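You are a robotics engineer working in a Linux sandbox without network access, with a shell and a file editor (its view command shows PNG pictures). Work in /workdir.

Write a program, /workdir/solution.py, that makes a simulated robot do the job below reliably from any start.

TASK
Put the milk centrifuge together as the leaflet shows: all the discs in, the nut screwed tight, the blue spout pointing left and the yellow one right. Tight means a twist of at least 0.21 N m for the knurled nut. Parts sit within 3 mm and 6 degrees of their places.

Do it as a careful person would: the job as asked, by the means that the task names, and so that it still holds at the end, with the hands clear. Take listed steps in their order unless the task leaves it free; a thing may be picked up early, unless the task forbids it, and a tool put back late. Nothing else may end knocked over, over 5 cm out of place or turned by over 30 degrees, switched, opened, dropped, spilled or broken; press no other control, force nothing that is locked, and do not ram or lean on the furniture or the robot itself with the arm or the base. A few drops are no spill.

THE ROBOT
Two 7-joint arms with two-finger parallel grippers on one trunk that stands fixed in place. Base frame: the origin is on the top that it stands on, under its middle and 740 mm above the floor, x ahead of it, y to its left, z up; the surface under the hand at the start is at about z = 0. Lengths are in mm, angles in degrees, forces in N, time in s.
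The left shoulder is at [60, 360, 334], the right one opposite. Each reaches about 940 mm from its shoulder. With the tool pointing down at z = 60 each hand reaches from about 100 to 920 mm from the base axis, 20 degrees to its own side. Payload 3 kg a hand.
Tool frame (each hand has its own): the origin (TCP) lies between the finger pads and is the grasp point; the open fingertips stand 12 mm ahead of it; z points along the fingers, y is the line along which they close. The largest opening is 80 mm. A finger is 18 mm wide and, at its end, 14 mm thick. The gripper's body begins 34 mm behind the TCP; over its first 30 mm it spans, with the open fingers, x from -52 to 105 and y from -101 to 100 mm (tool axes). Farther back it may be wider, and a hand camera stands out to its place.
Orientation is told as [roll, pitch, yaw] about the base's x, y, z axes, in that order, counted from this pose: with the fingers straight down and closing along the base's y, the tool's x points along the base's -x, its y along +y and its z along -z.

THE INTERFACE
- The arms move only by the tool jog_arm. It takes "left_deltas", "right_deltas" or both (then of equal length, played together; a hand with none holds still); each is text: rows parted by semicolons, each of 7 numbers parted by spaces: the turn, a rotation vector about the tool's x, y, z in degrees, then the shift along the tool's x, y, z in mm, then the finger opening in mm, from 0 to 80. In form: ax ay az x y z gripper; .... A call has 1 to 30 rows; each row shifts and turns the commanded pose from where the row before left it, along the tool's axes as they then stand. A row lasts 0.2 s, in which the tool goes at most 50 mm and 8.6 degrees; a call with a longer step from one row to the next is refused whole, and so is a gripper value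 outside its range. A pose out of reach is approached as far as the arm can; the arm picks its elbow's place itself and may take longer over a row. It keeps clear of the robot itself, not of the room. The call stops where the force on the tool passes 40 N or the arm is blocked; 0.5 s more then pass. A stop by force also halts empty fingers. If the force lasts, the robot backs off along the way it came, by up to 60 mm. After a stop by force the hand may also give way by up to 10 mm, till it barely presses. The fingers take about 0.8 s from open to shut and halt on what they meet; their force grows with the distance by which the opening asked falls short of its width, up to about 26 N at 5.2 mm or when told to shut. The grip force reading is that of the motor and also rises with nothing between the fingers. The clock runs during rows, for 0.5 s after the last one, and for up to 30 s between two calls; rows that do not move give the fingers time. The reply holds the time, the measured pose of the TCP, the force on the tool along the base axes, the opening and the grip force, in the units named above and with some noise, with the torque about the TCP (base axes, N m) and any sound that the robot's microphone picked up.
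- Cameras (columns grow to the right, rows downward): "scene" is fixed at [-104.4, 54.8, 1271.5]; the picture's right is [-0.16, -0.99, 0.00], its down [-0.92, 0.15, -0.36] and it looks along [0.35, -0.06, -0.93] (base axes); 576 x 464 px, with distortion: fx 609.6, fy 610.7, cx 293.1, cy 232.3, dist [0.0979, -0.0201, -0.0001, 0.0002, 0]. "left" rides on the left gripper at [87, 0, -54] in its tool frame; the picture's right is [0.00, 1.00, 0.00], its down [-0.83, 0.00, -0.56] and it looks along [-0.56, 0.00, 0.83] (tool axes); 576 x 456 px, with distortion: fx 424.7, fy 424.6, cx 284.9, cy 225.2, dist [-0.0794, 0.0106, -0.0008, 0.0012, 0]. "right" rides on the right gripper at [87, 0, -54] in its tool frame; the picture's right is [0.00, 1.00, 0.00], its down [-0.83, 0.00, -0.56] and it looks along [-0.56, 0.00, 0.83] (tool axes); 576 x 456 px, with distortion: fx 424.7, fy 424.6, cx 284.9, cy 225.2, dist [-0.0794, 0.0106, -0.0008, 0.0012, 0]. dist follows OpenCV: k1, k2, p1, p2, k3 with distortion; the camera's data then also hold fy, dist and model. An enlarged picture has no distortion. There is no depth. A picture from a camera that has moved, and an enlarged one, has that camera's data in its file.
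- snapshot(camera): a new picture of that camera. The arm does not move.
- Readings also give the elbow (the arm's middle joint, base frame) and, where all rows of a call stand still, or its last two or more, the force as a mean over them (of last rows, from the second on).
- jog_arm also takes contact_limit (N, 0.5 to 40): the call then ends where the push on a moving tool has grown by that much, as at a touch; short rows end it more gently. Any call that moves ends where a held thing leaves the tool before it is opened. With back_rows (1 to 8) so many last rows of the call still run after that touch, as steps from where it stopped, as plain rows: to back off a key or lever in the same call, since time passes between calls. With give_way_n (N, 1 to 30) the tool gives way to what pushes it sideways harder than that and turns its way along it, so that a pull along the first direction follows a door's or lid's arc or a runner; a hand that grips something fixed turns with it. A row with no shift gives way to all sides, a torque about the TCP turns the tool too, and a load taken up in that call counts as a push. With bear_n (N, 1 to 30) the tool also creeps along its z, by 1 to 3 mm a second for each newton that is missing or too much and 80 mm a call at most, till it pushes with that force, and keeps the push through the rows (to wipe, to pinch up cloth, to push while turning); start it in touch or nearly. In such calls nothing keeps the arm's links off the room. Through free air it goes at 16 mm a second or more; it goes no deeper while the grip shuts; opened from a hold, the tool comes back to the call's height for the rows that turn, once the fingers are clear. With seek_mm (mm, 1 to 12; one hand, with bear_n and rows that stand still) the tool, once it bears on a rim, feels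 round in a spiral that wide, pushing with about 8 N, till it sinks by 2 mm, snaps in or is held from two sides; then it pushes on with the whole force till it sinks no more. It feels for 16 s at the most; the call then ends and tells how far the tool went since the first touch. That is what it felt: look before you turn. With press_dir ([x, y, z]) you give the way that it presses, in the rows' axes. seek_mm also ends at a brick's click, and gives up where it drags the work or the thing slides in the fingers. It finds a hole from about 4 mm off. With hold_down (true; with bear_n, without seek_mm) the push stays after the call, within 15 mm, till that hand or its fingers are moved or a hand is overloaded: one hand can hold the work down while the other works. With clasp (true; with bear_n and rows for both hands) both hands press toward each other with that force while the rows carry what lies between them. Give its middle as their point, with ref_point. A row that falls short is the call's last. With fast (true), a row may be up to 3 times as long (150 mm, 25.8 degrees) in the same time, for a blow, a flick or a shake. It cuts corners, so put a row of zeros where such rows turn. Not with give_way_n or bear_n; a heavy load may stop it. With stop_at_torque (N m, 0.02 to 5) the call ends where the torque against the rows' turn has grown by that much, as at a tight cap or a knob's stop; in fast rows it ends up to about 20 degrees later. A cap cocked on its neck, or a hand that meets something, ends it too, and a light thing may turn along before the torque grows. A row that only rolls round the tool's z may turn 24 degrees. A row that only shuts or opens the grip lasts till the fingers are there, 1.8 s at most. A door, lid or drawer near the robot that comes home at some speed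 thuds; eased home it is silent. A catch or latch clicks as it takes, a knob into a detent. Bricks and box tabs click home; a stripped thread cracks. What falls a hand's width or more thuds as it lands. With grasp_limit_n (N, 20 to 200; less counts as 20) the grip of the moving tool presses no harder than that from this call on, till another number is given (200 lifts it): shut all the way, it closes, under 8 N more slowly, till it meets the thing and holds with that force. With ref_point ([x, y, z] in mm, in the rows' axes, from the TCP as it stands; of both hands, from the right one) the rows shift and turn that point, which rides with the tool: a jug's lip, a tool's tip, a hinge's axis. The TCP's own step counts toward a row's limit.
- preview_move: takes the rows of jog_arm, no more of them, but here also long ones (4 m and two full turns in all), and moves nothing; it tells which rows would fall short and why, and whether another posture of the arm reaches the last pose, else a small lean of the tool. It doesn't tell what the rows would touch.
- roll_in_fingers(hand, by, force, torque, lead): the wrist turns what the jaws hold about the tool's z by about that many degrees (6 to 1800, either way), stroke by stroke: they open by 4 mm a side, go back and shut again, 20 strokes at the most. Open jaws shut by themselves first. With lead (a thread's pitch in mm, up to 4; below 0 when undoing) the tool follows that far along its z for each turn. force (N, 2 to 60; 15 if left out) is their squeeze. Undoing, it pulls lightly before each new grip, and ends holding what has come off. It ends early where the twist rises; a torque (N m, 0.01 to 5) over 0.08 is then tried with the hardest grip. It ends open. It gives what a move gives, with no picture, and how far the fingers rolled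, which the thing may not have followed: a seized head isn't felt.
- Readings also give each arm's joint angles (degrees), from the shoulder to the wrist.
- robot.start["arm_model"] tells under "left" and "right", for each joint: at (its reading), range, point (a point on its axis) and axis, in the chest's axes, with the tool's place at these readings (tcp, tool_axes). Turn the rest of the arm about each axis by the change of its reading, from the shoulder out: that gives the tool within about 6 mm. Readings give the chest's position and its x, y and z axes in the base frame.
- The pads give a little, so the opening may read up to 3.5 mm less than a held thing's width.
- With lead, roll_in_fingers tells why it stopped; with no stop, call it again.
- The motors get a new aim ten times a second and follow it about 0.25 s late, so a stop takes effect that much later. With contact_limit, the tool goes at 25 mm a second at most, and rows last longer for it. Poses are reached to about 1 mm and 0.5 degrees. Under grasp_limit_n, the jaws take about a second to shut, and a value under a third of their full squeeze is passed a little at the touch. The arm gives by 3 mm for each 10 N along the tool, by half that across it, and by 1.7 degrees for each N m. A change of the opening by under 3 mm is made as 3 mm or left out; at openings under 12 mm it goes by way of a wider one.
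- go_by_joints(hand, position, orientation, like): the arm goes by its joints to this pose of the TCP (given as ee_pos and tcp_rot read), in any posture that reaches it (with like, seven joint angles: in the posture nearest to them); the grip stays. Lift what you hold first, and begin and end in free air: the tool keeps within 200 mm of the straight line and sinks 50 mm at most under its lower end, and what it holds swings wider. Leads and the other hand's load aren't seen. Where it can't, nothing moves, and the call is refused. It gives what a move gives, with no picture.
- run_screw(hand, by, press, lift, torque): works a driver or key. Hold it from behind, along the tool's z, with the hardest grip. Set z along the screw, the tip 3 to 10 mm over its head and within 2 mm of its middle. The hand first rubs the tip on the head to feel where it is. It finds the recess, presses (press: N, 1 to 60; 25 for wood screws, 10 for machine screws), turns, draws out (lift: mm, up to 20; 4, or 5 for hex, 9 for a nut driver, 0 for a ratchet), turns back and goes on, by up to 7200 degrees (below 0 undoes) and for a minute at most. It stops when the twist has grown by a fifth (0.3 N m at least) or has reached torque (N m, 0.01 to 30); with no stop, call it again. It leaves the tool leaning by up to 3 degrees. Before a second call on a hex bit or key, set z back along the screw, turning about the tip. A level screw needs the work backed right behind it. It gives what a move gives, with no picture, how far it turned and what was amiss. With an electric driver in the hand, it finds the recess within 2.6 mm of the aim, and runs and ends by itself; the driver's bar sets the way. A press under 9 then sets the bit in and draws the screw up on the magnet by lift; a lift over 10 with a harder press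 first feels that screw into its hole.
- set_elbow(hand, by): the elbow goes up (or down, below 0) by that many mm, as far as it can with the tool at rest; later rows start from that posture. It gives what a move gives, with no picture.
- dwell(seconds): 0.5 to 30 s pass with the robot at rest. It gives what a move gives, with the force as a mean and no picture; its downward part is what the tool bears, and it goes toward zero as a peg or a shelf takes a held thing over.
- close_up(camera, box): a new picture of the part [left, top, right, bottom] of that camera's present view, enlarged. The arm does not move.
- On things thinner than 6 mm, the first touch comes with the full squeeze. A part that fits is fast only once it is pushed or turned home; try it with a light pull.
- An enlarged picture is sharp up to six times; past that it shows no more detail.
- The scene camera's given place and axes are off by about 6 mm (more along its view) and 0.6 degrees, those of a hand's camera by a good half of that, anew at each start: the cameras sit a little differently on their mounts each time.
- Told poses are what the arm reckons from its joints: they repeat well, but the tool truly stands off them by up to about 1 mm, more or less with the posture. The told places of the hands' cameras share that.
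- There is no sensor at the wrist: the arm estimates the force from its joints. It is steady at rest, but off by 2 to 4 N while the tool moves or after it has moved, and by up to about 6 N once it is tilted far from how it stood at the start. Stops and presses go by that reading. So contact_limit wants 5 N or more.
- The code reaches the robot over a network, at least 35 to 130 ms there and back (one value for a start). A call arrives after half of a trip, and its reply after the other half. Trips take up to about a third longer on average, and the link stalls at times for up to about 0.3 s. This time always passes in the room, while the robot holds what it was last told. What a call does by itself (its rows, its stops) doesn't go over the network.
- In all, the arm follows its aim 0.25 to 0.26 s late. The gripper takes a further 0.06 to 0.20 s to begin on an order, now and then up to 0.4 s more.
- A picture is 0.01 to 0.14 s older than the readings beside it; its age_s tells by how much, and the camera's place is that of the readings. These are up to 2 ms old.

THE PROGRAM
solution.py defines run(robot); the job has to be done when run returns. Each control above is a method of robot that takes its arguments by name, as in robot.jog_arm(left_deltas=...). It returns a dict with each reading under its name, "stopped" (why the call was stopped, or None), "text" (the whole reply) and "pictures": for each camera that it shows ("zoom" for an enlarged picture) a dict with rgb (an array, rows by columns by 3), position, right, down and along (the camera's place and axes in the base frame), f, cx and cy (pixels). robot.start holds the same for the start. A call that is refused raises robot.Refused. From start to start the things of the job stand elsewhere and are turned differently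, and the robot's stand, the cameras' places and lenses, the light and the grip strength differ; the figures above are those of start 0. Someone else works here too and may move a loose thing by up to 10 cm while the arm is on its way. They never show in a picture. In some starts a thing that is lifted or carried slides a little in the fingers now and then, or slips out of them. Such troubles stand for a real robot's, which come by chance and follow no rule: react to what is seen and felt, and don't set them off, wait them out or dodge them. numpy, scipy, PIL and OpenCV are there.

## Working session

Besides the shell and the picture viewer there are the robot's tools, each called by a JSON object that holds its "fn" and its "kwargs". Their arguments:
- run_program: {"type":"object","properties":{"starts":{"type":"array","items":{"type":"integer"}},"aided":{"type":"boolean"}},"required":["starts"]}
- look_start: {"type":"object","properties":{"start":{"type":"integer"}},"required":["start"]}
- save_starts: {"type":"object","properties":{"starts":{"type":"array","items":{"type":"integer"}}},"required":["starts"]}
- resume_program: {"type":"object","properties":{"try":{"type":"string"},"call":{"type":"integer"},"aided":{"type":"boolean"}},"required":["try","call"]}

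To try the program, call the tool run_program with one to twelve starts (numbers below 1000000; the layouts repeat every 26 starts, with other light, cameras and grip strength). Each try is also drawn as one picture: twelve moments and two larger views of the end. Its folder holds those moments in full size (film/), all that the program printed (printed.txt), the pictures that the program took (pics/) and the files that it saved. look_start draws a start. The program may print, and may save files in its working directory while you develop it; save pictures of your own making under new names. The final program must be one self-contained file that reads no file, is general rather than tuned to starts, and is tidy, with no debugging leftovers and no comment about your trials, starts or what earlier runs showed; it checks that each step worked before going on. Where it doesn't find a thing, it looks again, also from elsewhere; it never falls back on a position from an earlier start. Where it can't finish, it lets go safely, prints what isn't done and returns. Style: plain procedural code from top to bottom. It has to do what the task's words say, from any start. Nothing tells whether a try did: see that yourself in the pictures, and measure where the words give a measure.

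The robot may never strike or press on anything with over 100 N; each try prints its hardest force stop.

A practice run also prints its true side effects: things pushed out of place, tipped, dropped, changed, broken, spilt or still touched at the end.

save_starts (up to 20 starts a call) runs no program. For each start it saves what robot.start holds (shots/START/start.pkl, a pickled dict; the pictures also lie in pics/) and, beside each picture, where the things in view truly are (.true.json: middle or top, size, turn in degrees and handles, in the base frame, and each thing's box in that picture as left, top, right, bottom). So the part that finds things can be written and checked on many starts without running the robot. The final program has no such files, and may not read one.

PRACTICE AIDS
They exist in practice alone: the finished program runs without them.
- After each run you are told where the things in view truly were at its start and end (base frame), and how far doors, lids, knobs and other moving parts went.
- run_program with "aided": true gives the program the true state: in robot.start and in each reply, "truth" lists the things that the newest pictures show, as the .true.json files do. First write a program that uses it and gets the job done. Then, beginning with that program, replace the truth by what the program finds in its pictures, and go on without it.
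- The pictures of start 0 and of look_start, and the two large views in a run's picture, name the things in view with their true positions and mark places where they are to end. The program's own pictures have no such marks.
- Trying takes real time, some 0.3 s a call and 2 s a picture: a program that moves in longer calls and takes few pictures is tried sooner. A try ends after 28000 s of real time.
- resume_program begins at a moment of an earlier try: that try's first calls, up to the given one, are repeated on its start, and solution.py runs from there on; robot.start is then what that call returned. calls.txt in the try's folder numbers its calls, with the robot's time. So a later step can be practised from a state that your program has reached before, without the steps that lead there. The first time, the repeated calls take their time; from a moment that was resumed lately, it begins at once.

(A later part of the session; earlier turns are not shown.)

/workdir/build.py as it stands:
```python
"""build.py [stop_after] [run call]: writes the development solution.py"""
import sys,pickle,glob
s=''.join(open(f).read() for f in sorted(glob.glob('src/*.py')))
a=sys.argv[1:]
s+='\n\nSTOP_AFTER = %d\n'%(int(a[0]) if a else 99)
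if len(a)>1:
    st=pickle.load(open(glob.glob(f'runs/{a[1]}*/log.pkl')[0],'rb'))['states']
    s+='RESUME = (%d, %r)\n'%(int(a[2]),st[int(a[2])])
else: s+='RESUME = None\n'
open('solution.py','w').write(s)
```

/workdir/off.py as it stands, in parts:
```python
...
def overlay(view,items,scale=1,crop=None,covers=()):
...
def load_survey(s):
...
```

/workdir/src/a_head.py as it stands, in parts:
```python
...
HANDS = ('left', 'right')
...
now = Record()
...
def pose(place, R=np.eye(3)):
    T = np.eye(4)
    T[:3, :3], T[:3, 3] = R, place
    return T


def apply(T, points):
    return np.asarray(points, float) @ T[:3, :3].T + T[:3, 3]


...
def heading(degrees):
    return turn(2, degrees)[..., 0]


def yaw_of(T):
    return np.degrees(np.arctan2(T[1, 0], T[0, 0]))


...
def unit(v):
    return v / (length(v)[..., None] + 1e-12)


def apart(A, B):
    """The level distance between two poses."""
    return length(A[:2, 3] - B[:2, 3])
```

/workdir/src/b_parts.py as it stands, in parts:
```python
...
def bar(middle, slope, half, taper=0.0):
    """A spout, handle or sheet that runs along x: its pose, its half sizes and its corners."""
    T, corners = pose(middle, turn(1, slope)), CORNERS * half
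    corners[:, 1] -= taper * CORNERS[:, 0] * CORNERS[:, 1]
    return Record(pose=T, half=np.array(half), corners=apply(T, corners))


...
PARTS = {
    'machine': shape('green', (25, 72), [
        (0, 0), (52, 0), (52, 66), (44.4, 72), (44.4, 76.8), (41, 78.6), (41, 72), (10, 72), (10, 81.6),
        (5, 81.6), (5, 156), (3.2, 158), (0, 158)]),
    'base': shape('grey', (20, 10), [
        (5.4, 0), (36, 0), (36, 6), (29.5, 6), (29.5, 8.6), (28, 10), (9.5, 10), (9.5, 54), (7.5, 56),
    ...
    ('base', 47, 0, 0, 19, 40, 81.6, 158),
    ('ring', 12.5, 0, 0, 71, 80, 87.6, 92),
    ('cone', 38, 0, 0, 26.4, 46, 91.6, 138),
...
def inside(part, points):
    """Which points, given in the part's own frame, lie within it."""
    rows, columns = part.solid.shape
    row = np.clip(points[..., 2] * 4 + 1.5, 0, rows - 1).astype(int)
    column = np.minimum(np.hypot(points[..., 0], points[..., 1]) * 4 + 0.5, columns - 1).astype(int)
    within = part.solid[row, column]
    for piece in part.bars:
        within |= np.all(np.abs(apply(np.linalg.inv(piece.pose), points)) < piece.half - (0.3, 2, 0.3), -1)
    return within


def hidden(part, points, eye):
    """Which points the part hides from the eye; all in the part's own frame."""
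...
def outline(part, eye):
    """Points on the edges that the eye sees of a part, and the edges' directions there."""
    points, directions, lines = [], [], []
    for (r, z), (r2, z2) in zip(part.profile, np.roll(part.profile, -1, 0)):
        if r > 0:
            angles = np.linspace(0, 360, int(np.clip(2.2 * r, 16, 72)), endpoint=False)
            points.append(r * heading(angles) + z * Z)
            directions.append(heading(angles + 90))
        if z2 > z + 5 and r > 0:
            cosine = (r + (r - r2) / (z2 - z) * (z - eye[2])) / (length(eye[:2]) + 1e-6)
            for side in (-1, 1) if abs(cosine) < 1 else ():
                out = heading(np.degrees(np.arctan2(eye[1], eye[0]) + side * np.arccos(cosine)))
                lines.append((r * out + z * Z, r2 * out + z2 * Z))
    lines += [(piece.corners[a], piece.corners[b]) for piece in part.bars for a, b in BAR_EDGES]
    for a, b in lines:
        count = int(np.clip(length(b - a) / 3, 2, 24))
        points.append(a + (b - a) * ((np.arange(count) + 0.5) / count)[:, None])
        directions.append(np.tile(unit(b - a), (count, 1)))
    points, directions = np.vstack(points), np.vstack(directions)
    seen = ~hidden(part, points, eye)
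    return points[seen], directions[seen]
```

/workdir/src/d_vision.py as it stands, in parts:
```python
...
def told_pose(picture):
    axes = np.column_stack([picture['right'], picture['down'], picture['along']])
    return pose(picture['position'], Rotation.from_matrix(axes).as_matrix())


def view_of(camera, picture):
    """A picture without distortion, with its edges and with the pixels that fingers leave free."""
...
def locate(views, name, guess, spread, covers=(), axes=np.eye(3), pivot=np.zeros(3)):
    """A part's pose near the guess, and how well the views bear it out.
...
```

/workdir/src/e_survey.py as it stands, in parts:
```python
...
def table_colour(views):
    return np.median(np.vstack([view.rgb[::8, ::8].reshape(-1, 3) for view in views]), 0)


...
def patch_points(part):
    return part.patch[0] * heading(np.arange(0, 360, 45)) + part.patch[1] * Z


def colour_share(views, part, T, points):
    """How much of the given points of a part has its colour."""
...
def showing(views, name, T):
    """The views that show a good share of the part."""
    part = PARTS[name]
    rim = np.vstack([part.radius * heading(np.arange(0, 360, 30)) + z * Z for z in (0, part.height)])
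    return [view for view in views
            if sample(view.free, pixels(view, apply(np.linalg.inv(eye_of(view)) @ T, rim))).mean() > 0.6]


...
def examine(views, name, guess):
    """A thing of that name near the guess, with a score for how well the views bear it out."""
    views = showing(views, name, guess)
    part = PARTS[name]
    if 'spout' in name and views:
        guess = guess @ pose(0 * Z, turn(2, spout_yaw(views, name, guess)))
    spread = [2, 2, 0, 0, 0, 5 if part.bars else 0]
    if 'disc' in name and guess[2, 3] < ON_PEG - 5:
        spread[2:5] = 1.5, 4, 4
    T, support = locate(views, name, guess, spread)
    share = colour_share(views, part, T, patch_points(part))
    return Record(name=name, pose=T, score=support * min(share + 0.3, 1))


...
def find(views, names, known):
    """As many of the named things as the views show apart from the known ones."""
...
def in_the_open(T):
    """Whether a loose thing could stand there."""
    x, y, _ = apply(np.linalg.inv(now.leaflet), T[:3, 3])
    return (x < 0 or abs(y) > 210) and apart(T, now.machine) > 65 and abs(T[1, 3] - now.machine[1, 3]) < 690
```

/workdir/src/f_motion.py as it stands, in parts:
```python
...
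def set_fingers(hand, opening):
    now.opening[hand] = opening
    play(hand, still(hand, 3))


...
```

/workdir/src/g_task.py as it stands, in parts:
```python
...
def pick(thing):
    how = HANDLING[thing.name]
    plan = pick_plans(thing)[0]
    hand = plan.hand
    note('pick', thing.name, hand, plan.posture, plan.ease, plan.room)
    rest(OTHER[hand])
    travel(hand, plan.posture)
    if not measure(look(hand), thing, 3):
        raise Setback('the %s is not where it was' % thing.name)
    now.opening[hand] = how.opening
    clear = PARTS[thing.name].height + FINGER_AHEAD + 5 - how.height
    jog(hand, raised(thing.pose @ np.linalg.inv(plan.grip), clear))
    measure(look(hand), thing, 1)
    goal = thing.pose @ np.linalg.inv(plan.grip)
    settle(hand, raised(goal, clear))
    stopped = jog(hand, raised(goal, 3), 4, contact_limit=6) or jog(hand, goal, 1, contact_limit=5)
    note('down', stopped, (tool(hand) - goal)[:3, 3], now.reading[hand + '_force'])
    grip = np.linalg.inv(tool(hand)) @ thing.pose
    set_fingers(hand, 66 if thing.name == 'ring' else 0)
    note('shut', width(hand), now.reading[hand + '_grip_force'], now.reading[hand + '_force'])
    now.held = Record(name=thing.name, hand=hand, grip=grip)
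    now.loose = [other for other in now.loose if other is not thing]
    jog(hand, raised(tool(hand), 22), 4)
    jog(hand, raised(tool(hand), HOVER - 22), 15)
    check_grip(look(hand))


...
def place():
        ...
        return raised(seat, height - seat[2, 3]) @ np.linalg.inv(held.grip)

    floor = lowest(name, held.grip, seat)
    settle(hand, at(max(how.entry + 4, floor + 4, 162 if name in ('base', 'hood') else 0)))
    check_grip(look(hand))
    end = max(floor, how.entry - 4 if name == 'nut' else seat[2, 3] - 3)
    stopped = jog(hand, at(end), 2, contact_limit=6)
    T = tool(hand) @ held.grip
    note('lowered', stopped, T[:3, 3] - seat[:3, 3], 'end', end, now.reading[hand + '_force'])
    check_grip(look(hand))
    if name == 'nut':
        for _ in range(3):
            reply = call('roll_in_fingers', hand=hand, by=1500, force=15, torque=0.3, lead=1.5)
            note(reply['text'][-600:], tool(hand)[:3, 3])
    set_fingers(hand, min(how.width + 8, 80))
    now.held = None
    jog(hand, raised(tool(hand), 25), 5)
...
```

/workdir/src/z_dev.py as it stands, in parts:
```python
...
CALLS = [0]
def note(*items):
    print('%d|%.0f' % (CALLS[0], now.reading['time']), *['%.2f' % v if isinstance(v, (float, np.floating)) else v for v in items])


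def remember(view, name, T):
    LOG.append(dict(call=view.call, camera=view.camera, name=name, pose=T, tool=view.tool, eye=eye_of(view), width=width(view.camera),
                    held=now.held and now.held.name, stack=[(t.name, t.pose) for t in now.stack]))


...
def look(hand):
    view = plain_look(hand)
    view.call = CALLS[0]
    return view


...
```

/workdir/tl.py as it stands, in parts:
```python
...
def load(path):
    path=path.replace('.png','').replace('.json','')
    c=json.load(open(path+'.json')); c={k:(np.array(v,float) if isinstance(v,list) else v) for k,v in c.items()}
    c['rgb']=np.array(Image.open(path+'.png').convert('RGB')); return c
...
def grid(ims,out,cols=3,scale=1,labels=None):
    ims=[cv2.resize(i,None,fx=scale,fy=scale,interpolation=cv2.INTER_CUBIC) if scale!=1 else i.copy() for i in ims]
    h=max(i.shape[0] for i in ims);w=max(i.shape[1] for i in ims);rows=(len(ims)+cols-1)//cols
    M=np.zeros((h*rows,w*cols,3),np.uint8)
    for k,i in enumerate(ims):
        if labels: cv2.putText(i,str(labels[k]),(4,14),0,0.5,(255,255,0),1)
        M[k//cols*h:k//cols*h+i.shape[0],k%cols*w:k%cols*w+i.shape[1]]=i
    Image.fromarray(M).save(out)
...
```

{"fn": "run_program", "kwargs": {"starts": [0]}}

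```text
start 0: the program ran to its end; ended at 198 s after 143 calls; force stops 0; side effects: none; picture: runs/009_start0/film.png
truly, at the start (base frame, mm): bowl base middle [509.0, 10.0, 28.0], turned 114.0 degrees; rubber ring middle [609.0, 452.0, 4.0], turned 42.0 degrees; feed cone middle [534.0, 328.0, 24.0], turned -1.0 degrees; cone disc middle [215.0, 288.0, 7.0], turned 165.0 degrees; cone disc middle [299.0, 231.0, 25.0], turned -90.0 degrees; cone disc middle [299.0, 149.0, 25.0], turned -90.0 degrees; cone disc middle [259.0, 22.0, 11.0], turned 141.0 degrees; cone disc middle [381.0, 313.0, 25.0], turned -90.0 degrees; cone disc middle [381.0, 231.0, 25.0], turned -90.0 degrees; cone disc middle [381.0, 149.0, 25.0], turned -90.0 degrees; brass top disc middle [397.0, -3.0, 11.0], turned -42.0 degrees; bowl hood middle [558.0, 218.0, 26.0], turned -132.0 degrees; skim milk spout middle [207.0, -313.0, 26.0], turned -69.0 degrees; cream spout middle [205.0, -540.0, 19.0], turned -143.0 degrees; float chamber middle [445.0, -184.0, 21.0], turned -143.0 degrees; red float middle [616.0, -504.0, 8.0], turned 138.0 degrees
truly, at the end (base frame, mm): bowl base middle [310.0, -101.0, 110.0], turned 84.0 degrees; rubber ring middle [609.0, 451.0, 4.0], turned 41.0 degrees; feed cone middle [310.0, -100.0, 116.0], turned -60.0 degrees; cone disc middle [215.0, 288.0, 7.0], turned 165.0 degrees; cone disc middle [311.0, -100.0, 102.0], turned -122.0 degrees; cone disc middle [299.0, 149.0, 25.0], turned -90.0 degrees; cone disc middle [259.0, 22.0, 11.0], turned 141.0 degrees; cone disc middle [381.0, 313.0, 25.0], turned -90.0 degrees; cone disc middle [381.0, 231.0, 25.0], turned -90.0 degrees; cone disc middle [381.0, 149.0, 25.0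], turned -90.0 degrees; brass top disc middle [397.0, -3.0, 11.0], turned -42.0 degrees; bowl hood middle [558.0, 218.0, 26.0], turned -132.0 degrees; skim milk spout middle [207.0, -313.0, 26.0], turned -69.0 degrees; cream spout middle [205.0, -540.0, 19.0], turned -143.0 degrees; float chamber middle [445.0, -184.0, 21.0], turned -143.0 degrees; red float middle [616.0, -504.0, 8.0], turned 138.0 degrees
t 0.00 0.57
71|110 measured ring [609.2 451.2  -1.2] [-0.1 -0.  -0. ] tilt 0.00 0.46
74|114 down None [0.7 0.2 1.1] [-1.0, 0.5, 4.0]
75|115 shut 65.10 2.30 [-2.3, 2.2, 4.8]
78|118 in hand ring [-1.4  0.5 -1.4] [0.1 0.4 0. ] 0.05 67.10
78|118 place ring [ 30.2   7.5  31.4 131.9  -5.9  41.6  -9. ] 30.63
82|124 in hand ring [0.6 0.7 1. ] [-0.3  2.  -0. ] 0.04 67.10
84|126 in hand ring [ 0.1 -0.7  1.6] [ 1.6  0.4 -0. ] 0.04 67.10
85|127 lowered None [ 0.   0.5 26.2] end 113.75 [-1.5, 2.0, -0.9]
86|127 in hand ring [ 0.2 -1.   0.3] [ 0.3 -0.1 -0. ] 0.03 67.10
90|131 seated ring [-0.   0.6 82. ] 0.29 -60.00 0.34
90|131 ===== cone
90|131 pick cone left [ -2.   12.9   5.5 142.3  -2.9  24.9  -9. ] 66.06 41.58
93|136 measured cone [534.1 326.9  -0.5] [ 0.4 -0.7 -0.5] tilt 0.00 0.48
95|137 measured cone [533.8 326.9  -0.7] [-0.3  0.  -0.2] tilt 0.00 0.48
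99|142 down None [-0.   0.6  0.1] [0.1, -0.3, 0.1]
100|144 shut 25.40 25.50 [0.1, -0.3, 0.1]
103|147 in hand cone [-0.6 -0.2 -0.1] [0.1 0.4 0. ] 0.53 25.40
103|147 place cone [ 12.5   5.8  49.2 130.9  -6.3  45.2  -9. ] 30.86
107|152 in hand cone [-0.4  0.   0.3] [-0.   0.4 -0. ] 0.54 25.40
112|156 in hand cone [ 0.3  0.  -0.2] [ 0.  -0.3  0. ] 0.58 25.40
113|162 lowered stopped in row 27 (left hand): the force on the tool changed by as much as was asked; the commanded pose now lies on the row's line, as far along as the tool got [ 0.1 -1.1 -0.4] end 88.68 [-1.2, 1.2, 1.0]
114|162 in hand cone [ 0.1  0.  -0.1] [-0.1  0.1  0. ] 0.49 25.40
118|167 seated cone [ 0.1 -1.3 91.3] 0.60 -60.00 0.46
118|167 ===== disc
118|167 pick disc right [ 63.   34.1   5.2 107.5  -4.7  38.6  11. ] 54.50 6.80
123|175 measured disc [298.5 230.8  17.6] [-0.   0.6 -0.7] tilt 0.00 0.50
125|177 measured disc [298.5 230.5  17.3] [ 0.1 -0.3 -0.3] tilt 0.00 0.54
128|181 down None [ 0.2 -0.4  0.1] [0.9, -0.4, 0.6]
129|182 shut 56.90 25.90 [0.9, -0.3, 0.3]
132|185 in hand disc [-0.2 -1.1  0.2] [ 0.1 -0.1  0. ] 0.58 56.90
132|185 place disc [ 47.  -19.6  -0.9 161.9   0.   37.6  16. ] 23.83
135|189 in hand disc [ 0.  0. -0.] [-0.1  0.1  0. ] 0.56 56.90
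137|190 in hand disc [ 0. -0. -0.] [ 0.1 -0.  -0. ] 0.57 56.90
138|193 lowered stopped in row 12 (right hand): the force on the tool changed by as much as was asked; the commanded pose now lies on the row's line, as far along as the tool got [-0.   0.6 31. ] end 116.22 [0.9, -0.2, 1.7]
139|193 in hand disc [ 0.1  0.1 -0.4] [ 0.6  0.1 -0. ] 0.53 56.90
143|197 seated disc [ 1.5  0.2 94. ] 0.09 -30.00 0.44
```

```bash
cd /workdir && cat > show.py <<'E'
"""show.py run [name filter] [first call] [last call]: logged views with their fits"""
from off import *
import glob
def load_run(r):
    d=glob.glob(f'runs/{r}*/')[0];L=pickle.load(open(d+'log.pkl','rb'));return d,L
def view_at(d,e):
    f=glob.glob(d+'pics/%03d_%s.png'%(e['call']+OFF[0],e['camera']))
    c=tl.load(f[0]);h=e['camera'];now.reading[h+'_width']=e['width']
    now.corrections[h]=np.linalg.inv(told_pose(c))@e['eye'];now.mounts[h]=np.linalg.inv(e['tool'])@told_pose(c)
    return view_of(h,c)
OFF=[0]
if __name__=='__main__':
    d,L=load_run(sys.argv[1]);a=sys.argv[2:]
    es=[e for e in L['log'] if (not a or a[0]=='-' or e['name']==a[0]) and (len(a)<2 or e['call']>=int(a[1])) and (len(a)<3 or e['call']<=int(a[2]))][:12]
    tl.grid([overlay(view_at(d,e),[(e['name'],e['pose'])]) for e in es],'v/s.png',4 if len(es)>6 else 3,0.75 if len(es)>6 else 1,['%d %s'%(e['call'],e['name']) for e in es])
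E
head -24 runs/009_start0/printed.txt | cut -c1-700; python3 show.py 009 - 40 95
```

```text
13|17 calibrated left 4 [-0.4 -0.1  0.7 -0.1  0.1 -0.2  0.1 -0.2] 0.41 [ 309.7 -100.8]
30|41 calibrated right 4 [-1.7  2.7 -2.  -0.3 -0.1 -0.   1.6  0.2] 0.43 [ 309.8 -100.6]
38|53 machine yaw 0.00 leaflet [ 591.9 -115.4] 0.56
38|53 wood [506. 584.] [336.  72.] -0.00
38|53 wood [291.2 583.9] [55.2 77.4] 5.44
38|53 wood [341. 189.] [318. 154.] 90.00
38|53 wood [ 545. -300.] [52. 50.] 90.00
38|53 found [('disc', 299.0, 230.0, 18.0, 0.62), ('disc', 299.0, 148.0, 18.0, 0.6), ('disc', 381.0, 312.0, 18.0, 0.6), ('disc', 214.0, 287.0, -1.0, 0.59), ('disc', 381.0, 230.0, 18.0, 0.58), ('ring', 608.0, 452.0, 0.0, 0.58), ('disc', 259.0, 21.0, 2.0, 0.56), ('disc', 381.0, 149.0, 18.0, 0.55), ('float', 616.0, -505.0, 0.0, 0.54), ('brass disc', 397.0, -4.0, -2.0, 0.54), ('yellow spout', 228.0, -524.0, 0.0, 0.51), ('blue spout', 217.0, -340.0, 0.0, 0.5), ('chamber', 445.0, -185.0, 0.0, 0.49), ('tank', 476.0, -427.0, 0.0, 0.47), ('hood', 558.0, 217.0, 0.0, 0.42), ('base', 509.0, 9.0, 0.0, 0.4), ('nut', 534.0, -558.0, 0.0, 0.4), ('cone', 534.0, 328.0, 0.0, 0.39)]
38|53 ===== base
38|53 pick base left [ 31.9  23.2   6.1 123.1  -4.3  33.9 -19. ] 62.32 52.79
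42|75 measured base [509.1   8.7  -1. ] [ 0.4 -0.  -1. ] tilt 0.00 0.49
44|76 measured base [508.9   8.5  -0.9] [-0.3 -0.2  0.1] tilt 0.00 0.50
48|81 down None [-0.5 -0.  -0.2] [0.5, 0.6, 0.0]
49|82 shut 18.70 26.10 [-1.7, 0.7, -1.2]
52|85 in hand base [ 0.4 -1.1  0.3] [-0.2  0.4  0. ] 0.43 18.70
52|85 place base [  8.1   5.3  53.7 130.1  -5.6  46.7 -24. ] 30.77
55|88 in hand base [ 0.2 -0.1 -0.1] [-0.1 -0.3 -0. ] 0.38 18.70
58|90 in hand base [-0.  0.  0.] [ 0. -0. -0.] 0.38 18.70
60|100 lowered None [ 0.1  0.  -0.6] end 80.05 [-0.4, 1.6, -0.5]
61|100 in hand base [ 0.2  0.  -0.2] [ 0.1 -0.   0. ] 0.42 18.70
65|104 seated base [ 0.3 -0.8 81.1] 0.30 -30.00 0.46
65|104 ===== ring
65|104 pick ring left [-10.4  25.9   0.8 125.6  -0.8  28.6 -24. ] 65.70 29.68
69|109 measured ring [609.3 451.2  -1.2] [ 0.8 -0.9 -1.2] tilt 0.00 0.57Traceback (most recent call last):
  File "/workdir/show.py", line 15, in <module>
    tl.grid([overlay(view_at(d,e),[(e['name'],e['pose'])]) for e in es],'v/s.png',4 if len(es)>6 else 3,0.75 if len(es)>6 else 1,['%d %s'%(e['call'],e['name']) for e in es])
                     ~~~~~~~^^^^^
  File "/workdir/show.py", line 8, in view_at
    c=tl.load(f[0]);h=e['camera'];now.reading[h+'_width']=e['width']
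              ~^^^
IndexError: list index out of range
```

View /workdir/v/s.png

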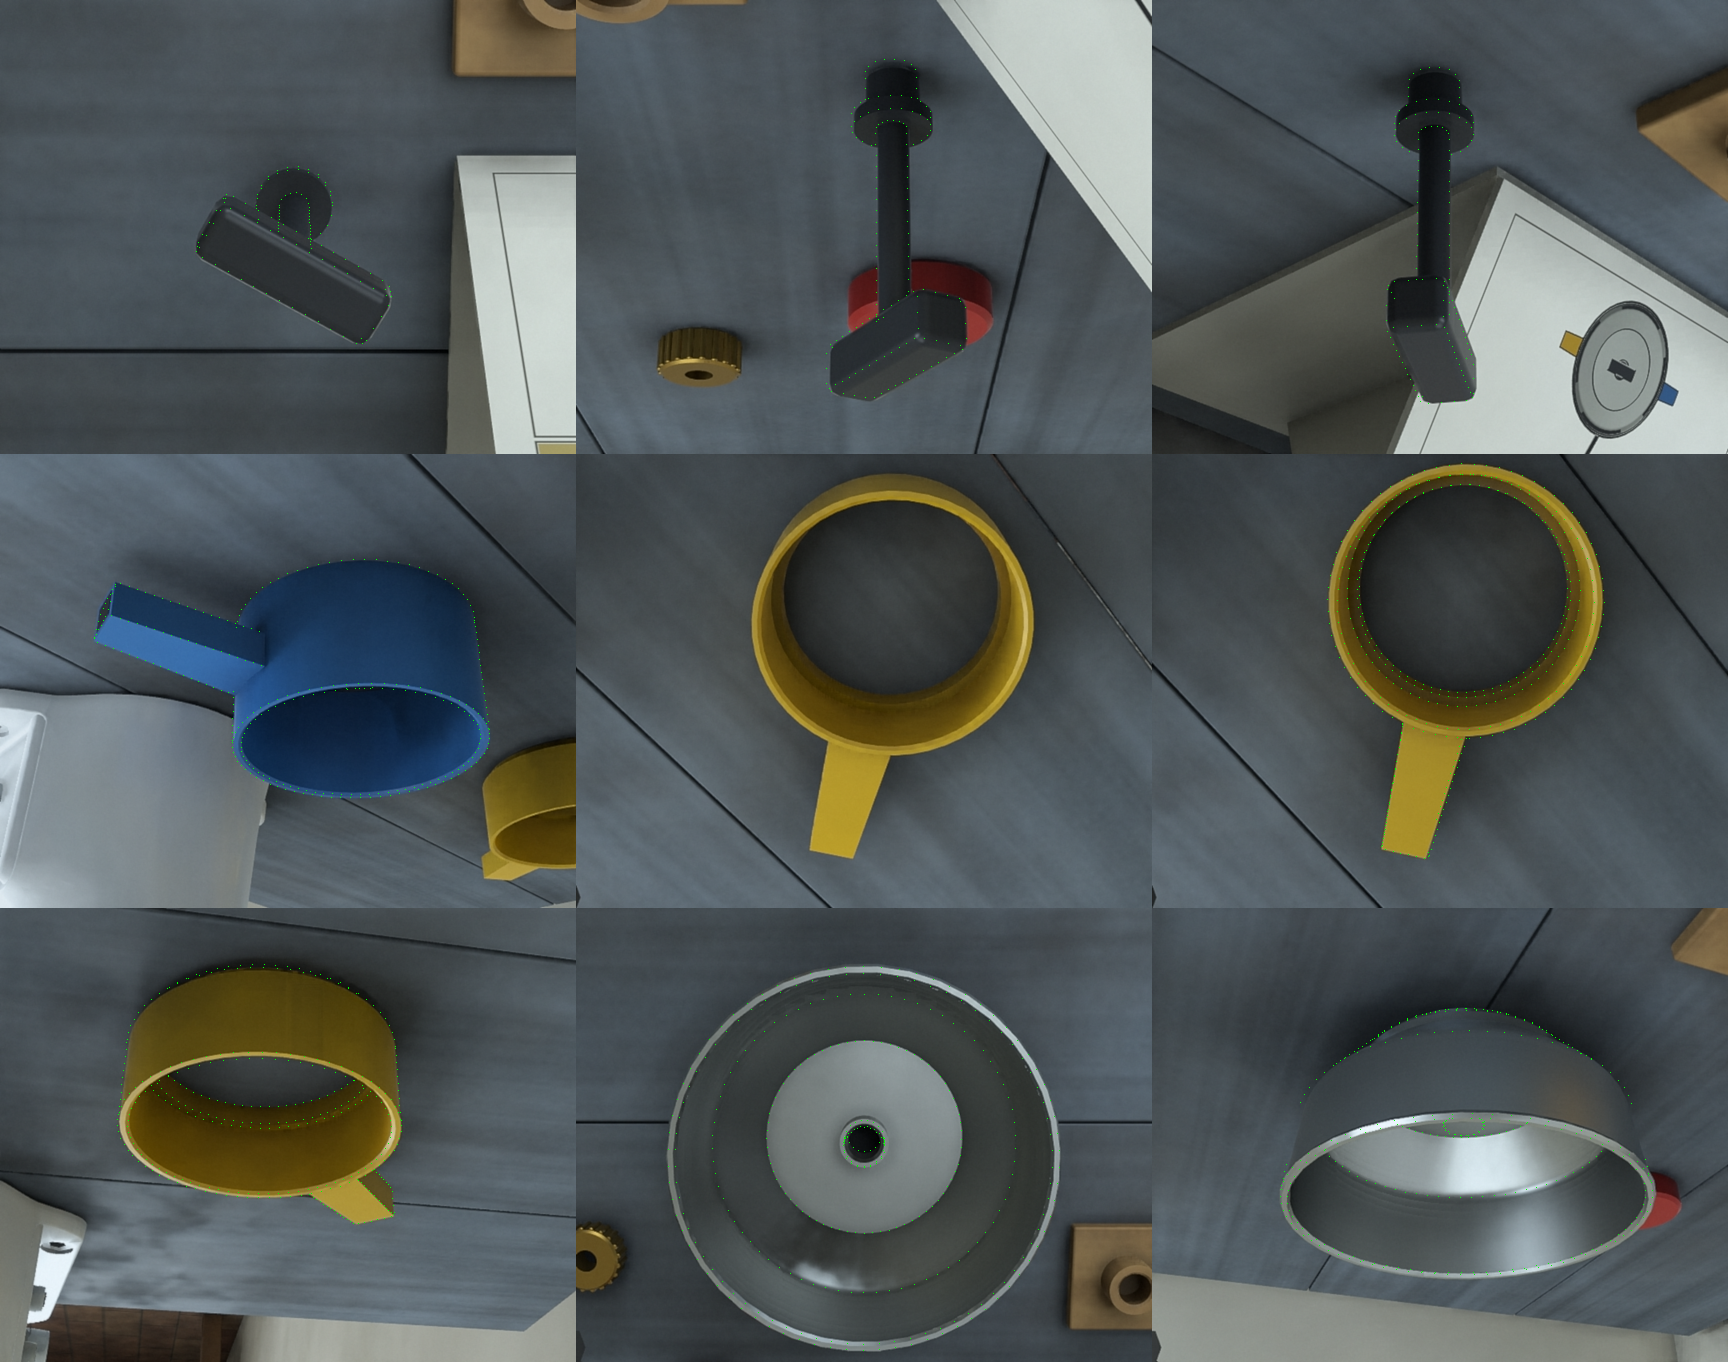

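```bash
cd /workdir && rm -f v/s.png; ls runs/009_start0/pics | grep png | head -30 | tr '\n' ' '; grep -n snapshot runs/009_start0/calls.txt | head -24 | tr '\n' ' '
python3 - <<'E'
s=open('/workdir/src/z_dev.py').read()
s=s.replace("    view.call = CALLS[0]\n","    view.call = CALLS[0]\n")
s=s.replace("camera=view.camera, name","camera=view.camera, told=view.told, name")
open('/workdir/src/z_dev.py','w').write(s)
E
```

```text
000_left.png 000_right.png 000_scene.png 006_left.png 008_left.png 011_left.png 013_left.png 016_left.png 018_left.png 021_left.png 023_left.png 025_left.png 029_right.png 032_right.png 034_right.png 037_right.png 039_right.png 042_right.png 044_right.png 047_right.png 052_left.png 054_left.png 064_left.png 068_left.png 071_left.png 075_left.png 080_left.png 085_left.png 087_left.png 095_left.png 5:5 5.5 s snapshot 7:7 7.4 s snapshot 9:9 10.8 s snapshot 11:11 14.1 s snapshot 13:13 17.4 s snapshot 15:15 20.4 s snapshot 17:17 22.4 s snapshot 19:19 24.5 s snapshot 21:21 27.1 s snapshot 24:24 31.0 s snapshot 26:26 34.3 s snapshot 28:28 37.6 s snapshot 30:30 41.0 s snapshot 32:32 45.0 s snapshot 34:34 47.6 s snapshot 36:36 50.0 s snapshot 38:38 52.6 s snapshot 42:42 75.0 s snapshot 44:44 76.1 s snapshot 52:52 85.3 s snapshot 55:55 88.4 s snapshot 58:58 90.3 s snapshot 61:61 99.7 s snapshot 65:65 104.0 s snapshot 
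```

```bash
cd /workdir && python3 - <<'E'
s=open('show.py').read()
s=s.replace("""    f=glob.glob(d+'pics/%03d_%s.png'%(e['call']+OFF[0],e['camera']))
    c=tl.load(f[0])""","""    cs=[int(l.split()[0]) for l in open(d+'calls.txt') if 'snapshot' in l];fs=sorted(glob.glob(d+'pics/*.png'),key=lambda f:int(f.split('/')[-1].split('_')[0]))
    c=tl.load(fs[cs.index(e['call'])-len(cs)])""")
open('show.py','w').write(s)
E
python3 show.py 009 - 40 90
```

```text
(no output)
```

View /workdir/v/s.png

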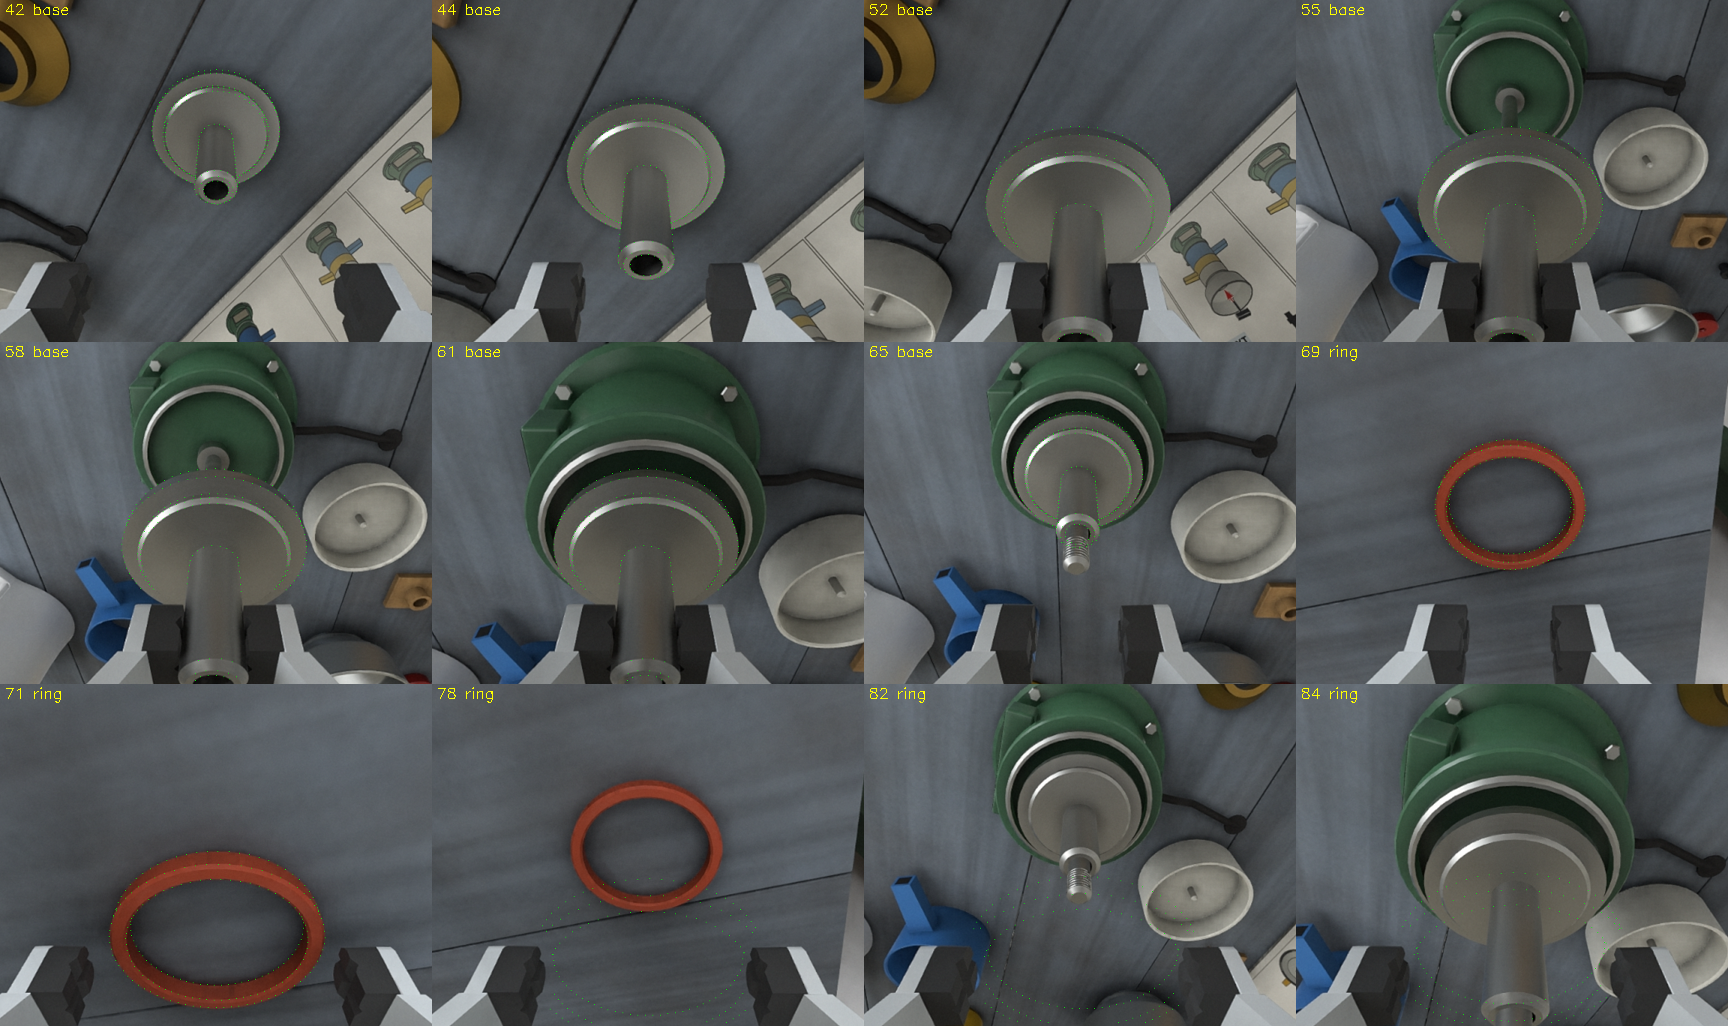

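```bash
cd /workdir && cat > t8.py <<'E'
from off import *
ims=[]
for s in (0,5,7):
    D,vs,M=load_survey(s);now.machine=M
    now.table={h:table_colour([v for v in vs if v.camera==h]) for h in HANDS}
    now.leaflet=pose([290,-10,0])@M
    t=time.time();find(vs,['tap'],[]);print(time.time()-t,[(a.pose[:2,3].round(),round(yaw_of(a.pose)),round(float(a.score),2)) for a in now.options])
    a=max(now.options,key=lambda a:a.score);v=showing(vs,'tap',a.pose)
    print([round(float(locate([w],'tap',a.pose,(.3,.3,0,0,0,1))[1]),2) for w in v],[round(float(colour_share([w],PARTS['tap'],a.pose,patch_points(PARTS['tap']))),2) for w in v])
    ims+=[overlay(w,[('tap',a.pose)],3,300) for w in v]
tl.grid(ims,'v/s.png',5)
E
python3 t8.py
```

```text
5.534915924072266 [(array([ 604., -369.]), 61, 0.2), (array([260.,  18.]), 92, 0.1), (array([259., 562.]), 96, 0.21), (array([636., 424.]), 71, 0.14), (array([ 533., -424.]), 91, 0.13)]
[0.21] [0.96]
5.4718523025512695 [(array([388.,  77.]), 15, 0.3), (array([ 531., -286.]), 75, 0.12), (array([297., 187.]), 91, 0.14), (array([679., 756.]), 64, 0.17), (array([673., 744.]), 64, 0.12)]
[0.41, 0.36, 0.29, 0.32] [1.0, 0.82, 1.0, 0.0]
4.7209391593933105 [(array([ 615., -734.]), 153, 0.3), (array([ 601., -526.]), 91, 0.17), (array([ 539., -261.]), 107, 0.13), (array([293., 306.]), -1, 0.08), (array([ 563., -462.]), 150, 0.11)]
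[0.3] [1.0]
```

View /workdir/v/s.png

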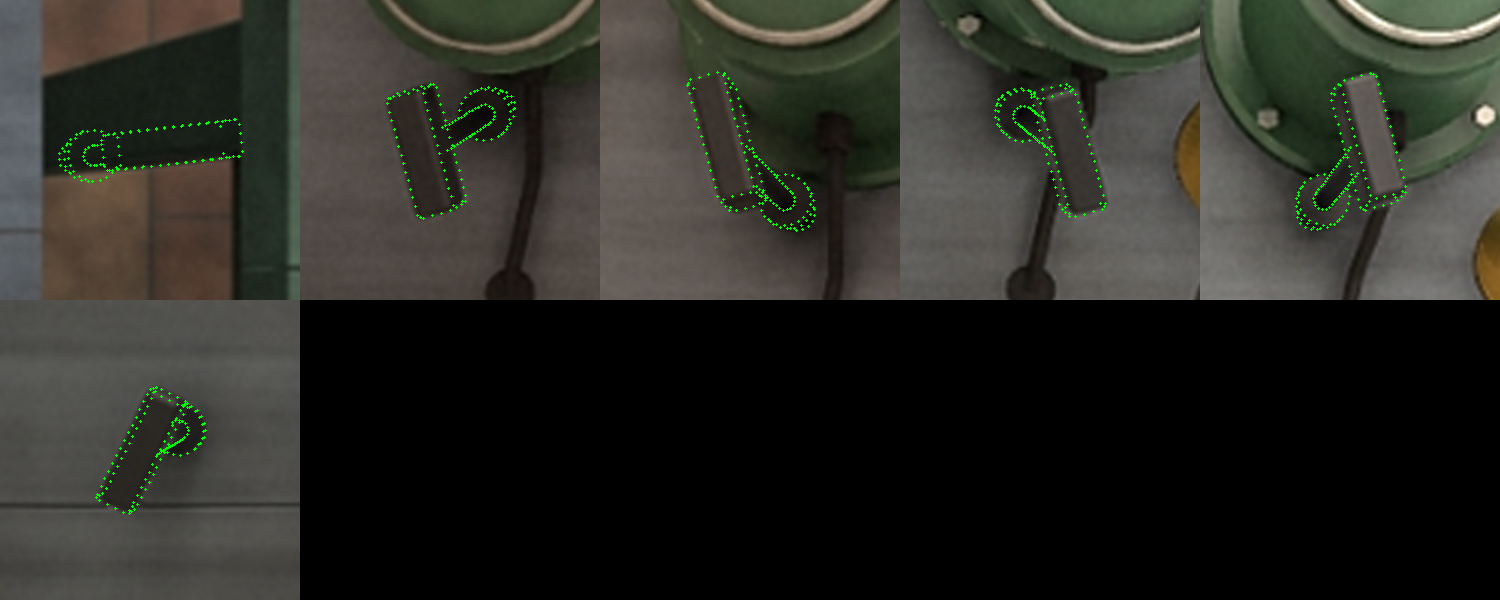

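```bash
cd /workdir && python3 - <<'E'
s=open('src/b_parts.py').read()
s=s.replace("return Record(pose=T, half=np.array(half), corners=apply(T, corners))","return Record(pose=T, half=np.array(half), taper=taper, corners=apply(T, corners))")
s=s.replace("""        within |= np.all(np.abs(apply(np.linalg.inv(piece.pose), points)) < piece.half - (0.3, 2, 0.3), -1)""",
"""        local = apply(np.linalg.inv(piece.pose), points)
        narrowing = piece.taper * local[..., :1] / piece.half[0] * Y
        within |= np.all(np.abs(local) + narrowing < piece.half - 0.3, -1)""")
s=s.replace("""    seen = ~hidden(part, points, eye)
    return""","""    seen = ~hidden(part, points, eye)
    if part is PARTS['tap']:
        # Black all over, it shows nothing but its contour.
        rays = unit(points - eye)
        aside = unit(np.cross(rays, directions))
        seen &= ~(hidden(part, points + 100 * rays + 2 * aside, eye) & hidden(part, points + 100 * rays - 2 * aside, eye))
    return""")
s=s.replace("('ring', 12.5, 0, 0, 71, 80, 87.6, 92)","('ring', 14, 32.75, 0, 5.5, 22, 87.6, 92)")
open('src/b_parts.py','w').write(s)
s=open('src/e_survey.py').read()
s=s.replace("return (x < 0 or abs(y) > 210) and apart(T, now.machine) > 65 and abs(T[1, 3] - now.machine[1, 3]) < 690",
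"return (x < 0 or abs(y) > 210) and x < 200 and abs(y) < 635 and apart(T, now.machine) > 65")
s=s.replace("    return part.patch[0] * heading(np.arange(0, 360, 45)) + part.patch[1] * Z","    return part.patch[0] * heading(np.arange(0, 360, 45)) + part.patch[1] * Z")
open('src/e_survey.py','w').write(s)
s=open('src/g_task.py').read()
s=s.replace("set_fingers(hand, 66 if thing.name == 'ring' else 0)","set_fingers(hand, 0)")
open('src/g_task.py','w').write(s)
E
python3 t8.py; python3 build.py
```

```text
5.610796928405762 [(array([ 604., -369.]), 61, 0.29), (array([260.,  19.]), 92, 0.14), (array([ 552., -444.]), 76, 0.16), (array([ 534., -429.]), 73, 0.1), (array([57., -7.]), 90, 0.04)]
[0.31, 0.47] [0.0, 1.0]
5.285411596298218 [(array([388.,  77.]), 15, 0.31), (array([297., 187.]), 91, 0.17), (array([ 531., -286.]), 75, 0.13), (array([ 297., -302.]), 78, 0.12), (array([ 292., -311.]), 71, 0.14)]
[0.43, 0.36, 0.32, 0.34] [1.0, 0.82, 1.0, 0.0]
4.693158388137817 [(array([ 615., -734.]), 154, 0.47), (array([ 539., -261.]), 106, 0.15), (array([ 601., -526.]), 89, 0.16), (array([551., 176.]), 119, 0.11), (array([ 620., -722.]), 157, 0.13)]
[0.47] [1.0]
```

```bash
cd /workdir && python3 - <<'E'
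s=open('src/e_survey.py').read()
s=s.replace("share = colour_share(views, part, T, patch_points(part))","share = max((colour_share([view], part, T, patch_points(part)) for view in views), default=0)")
open('src/e_survey.py','w').write(s)
s=open('src/g_task.py').read()
s=s.replace("note('down', stopped,","note('down', bool(stopped),").replace("note('lowered', stopped,","note('lowered', bool(stopped),")
open('src/g_task.py','w').write(s)
E
python3 build.py
```

```text
(no output)
```

{"fn": "run_program", "kwargs": {"starts": [0]}}

```text
start 0: the program ran to its end; ended at 308 s after 256 calls; force stops 0; side effects: none; picture: runs/010_start0/film.png
truly, at the start (base frame, mm): bowl base middle [509.0, 10.0, 28.0], turned 114.0 degrees; rubber ring middle [609.0, 452.0, 4.0], turned 42.0 degrees; feed cone middle [534.0, 328.0, 24.0], turned -1.0 degrees; cone disc middle [215.0, 288.0, 7.0], turned 165.0 degrees; cone disc middle [299.0, 231.0, 25.0], turned -90.0 degrees; cone disc middle [299.0, 149.0, 25.0], turned -90.0 degrees; cone disc middle [259.0, 22.0, 11.0], turned 141.0 degrees; cone disc middle [381.0, 313.0, 25.0], turned -90.0 degrees; cone disc middle [381.0, 231.0, 25.0], turned -90.0 degrees; cone disc middle [381.0, 149.0, 25.0], turned -90.0 degrees; brass top disc middle [397.0, -3.0, 11.0], turned -42.0 degrees; bowl hood middle [558.0, 218.0, 26.0], turned -132.0 degrees; skim milk spout middle [207.0, -313.0, 26.0], turned -69.0 degrees; cream spout middle [205.0, -540.0, 19.0], turned -143.0 degrees; float chamber middle [445.0, -184.0, 21.0], turned -143.0 degrees; red float middle [616.0, -504.0, 8.0], turned 138.0 degrees
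truly, at the end (base frame, mm): bowl base middle [310.0, -100.0, 110.0], turned 84.0 degrees; rubber ring middle [303.0, -101.0, 95.0], turned -18.0 degrees; feed cone middle [310.0, -101.0, 123.0], turned -60.0 degrees; cone disc middle [215.0, 288.0, 7.0], turned 165.0 degrees; cone disc middle [310.0, -100.0, 109.0], turned -120.0 degrees; cone disc middle [259.0, 22.0, 11.0], turned 141.0 degrees; cone disc middle [310.0, -101.0, 116.0], turned -118.0 degrees; cone disc middle [310.0, -101.0, 124.0], turned -118.0 degrees; brass top disc middle [397.0, -3.0, 11.0], turned -42.0 degrees; bowl hood middle [558.0, 218.0, 26.0], turned -132.0 degrees; skim milk spout middle [207.0, -313.0, 26.0], turned -69.0 degrees; cream spout middle [205.0, -540.0, 19.0], turned -143.0 degrees; float chamber middle [445.0, -184.0, 21.0], turned -143.0 degrees; red float middle [616.0, -504.0, 8.0], turned 138.0 degrees; milk bowl middle [476.0, -425.0, 36.0], turned -85.0 degrees; tap plug middle [605.0, -368.0, 41.0], turned 60.0 degrees
ed disc [380.2 148.5  17.3] [-0.3  0.1 -1. ] tilt 0.00 0.50
224|282 measured disc [379.9 148.4  17.3] [-0.3 -0.2  0. ] tilt 0.00 0.57
228|286 down False [-0.2 -0.3  1. ] [0.0, 0.1, -0.3]
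229|288 shut 55.00 26.10 [-0.1, 0.5, -0.2]
232|291 in hand disc [-1.  -1.1 -0.7] [-0.2  0.3  0. ] 0.57 55.00
232|291 place disc [ 44.3 -19.5   2.3 161.8   0.9  37.7  61. ] 24.11
235|294 in hand disc [-0.1  0.   0.1] [ 0. -0. -0.] 0.57 55.00
238|296 in hand disc [ 0.1 -0.  -0.1] [-0.2  0.1 -0. ] 0.59 55.00
239|298 lowered True [-0.  -0.1 27.8] end 116.17 [0.1, -0.3, 1.7]
240|298 in hand disc [-0.  0. -0.] [-0.   0.1 -0. ] 0.58 55.00
244|303 seated disc [ -0.8  -0.1 105.3] 0.36 -30.00 0.26
244|303 ===== disc
244|303 pick disc right [ 46.6  47.2  34.   97.4 -33.5  46.9  51. ] 45.41 6.00
245|303 refused right [ 42.7 -21.3   4.1 161.3   2.   40.   60.2] [ 46.6  47.2  34.   97.4 -33.5  46.9  51. ]
247|306 refused right [ 44.8  12.9  19.1 129.4 -16.1  43.4  56.1] [ 46.6  47.2  34.   97.4 -33.5  46.9  51. ]
249|307 refused right [ 45.8  30.   26.5 113.3 -24.8  45.3  53.4] [ 46.6  47.2  34.   97.4 -33.5  46.9  51. ]
250|307 refused right [ 45.8  30.   26.5 113.3 -24.8  45.3  53.4] [ 46.6  47.2  34.   97.4 -33.5  46.9  51. ]
252|308 refused right [ 47.1  38.3  29.3 105.3 -28.4  46.   51.6] [ 46.6  47.2  34.   97.4 -33.5  46.9  51. ]
253|308 refused right [ 47.1  38.3  29.3 105.3 -28.4  46.   51.6] [ 46.9  42.7  31.7 101.3 -31.   46.4  51.3]
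254|308 refused right [ 47.1  38.3  29.3 105.3 -28.4  46.   51.6] [ 46.6  47.2  34.   97.4 -33.5  46.9  51. ]
255|308 refused right [ 47.1  38.3  29.3 105.3 -28.4  46.   51.6] [ 46.9  42.7  31.7 101.3 -31.   46.4  51.3]
256|308 refused right [ 47.1  38.3  29.3 105.3 -28.4  46.   51.6] [ 47.   40.5  30.5 103.3 -29.7  46.2  51.5]
Traceback (most recent call last):
  File "solution.py", line 1280, in run
    plain_run(Counted(robot))
    ~~~~~~~~~^^^^^^^^^^^^^^^^
  File "solution.py", line 1208, in run
    assemble(name)
    ~~~~~~~~^^^^^^
  File "solution.py", line 1266, in assemble
    plain_assemble(name)
    ~~~~~~~~~~~~~~^^^^^^
  File "solution.py", line 1200, in assemble
    pick(next(thing for thing in now.loose if thing.name == name))
    ~~~~^^^^^^^^^^^^^^^^^^^^^^^^^^^^^^^^^^^^^^^^^^^^^^^^^^^^^^^^^^
  File "solution.py", line 1129, in pick
    travel(hand, plan.posture)
    ~~~~~~^^^^^^^^^^^^^^^^^^^^
  File "solution.py", line 889, in travel
    raise Setback('the %s arm finds no way' % hand)
<run_path>.Setback: the right arm finds no way
```

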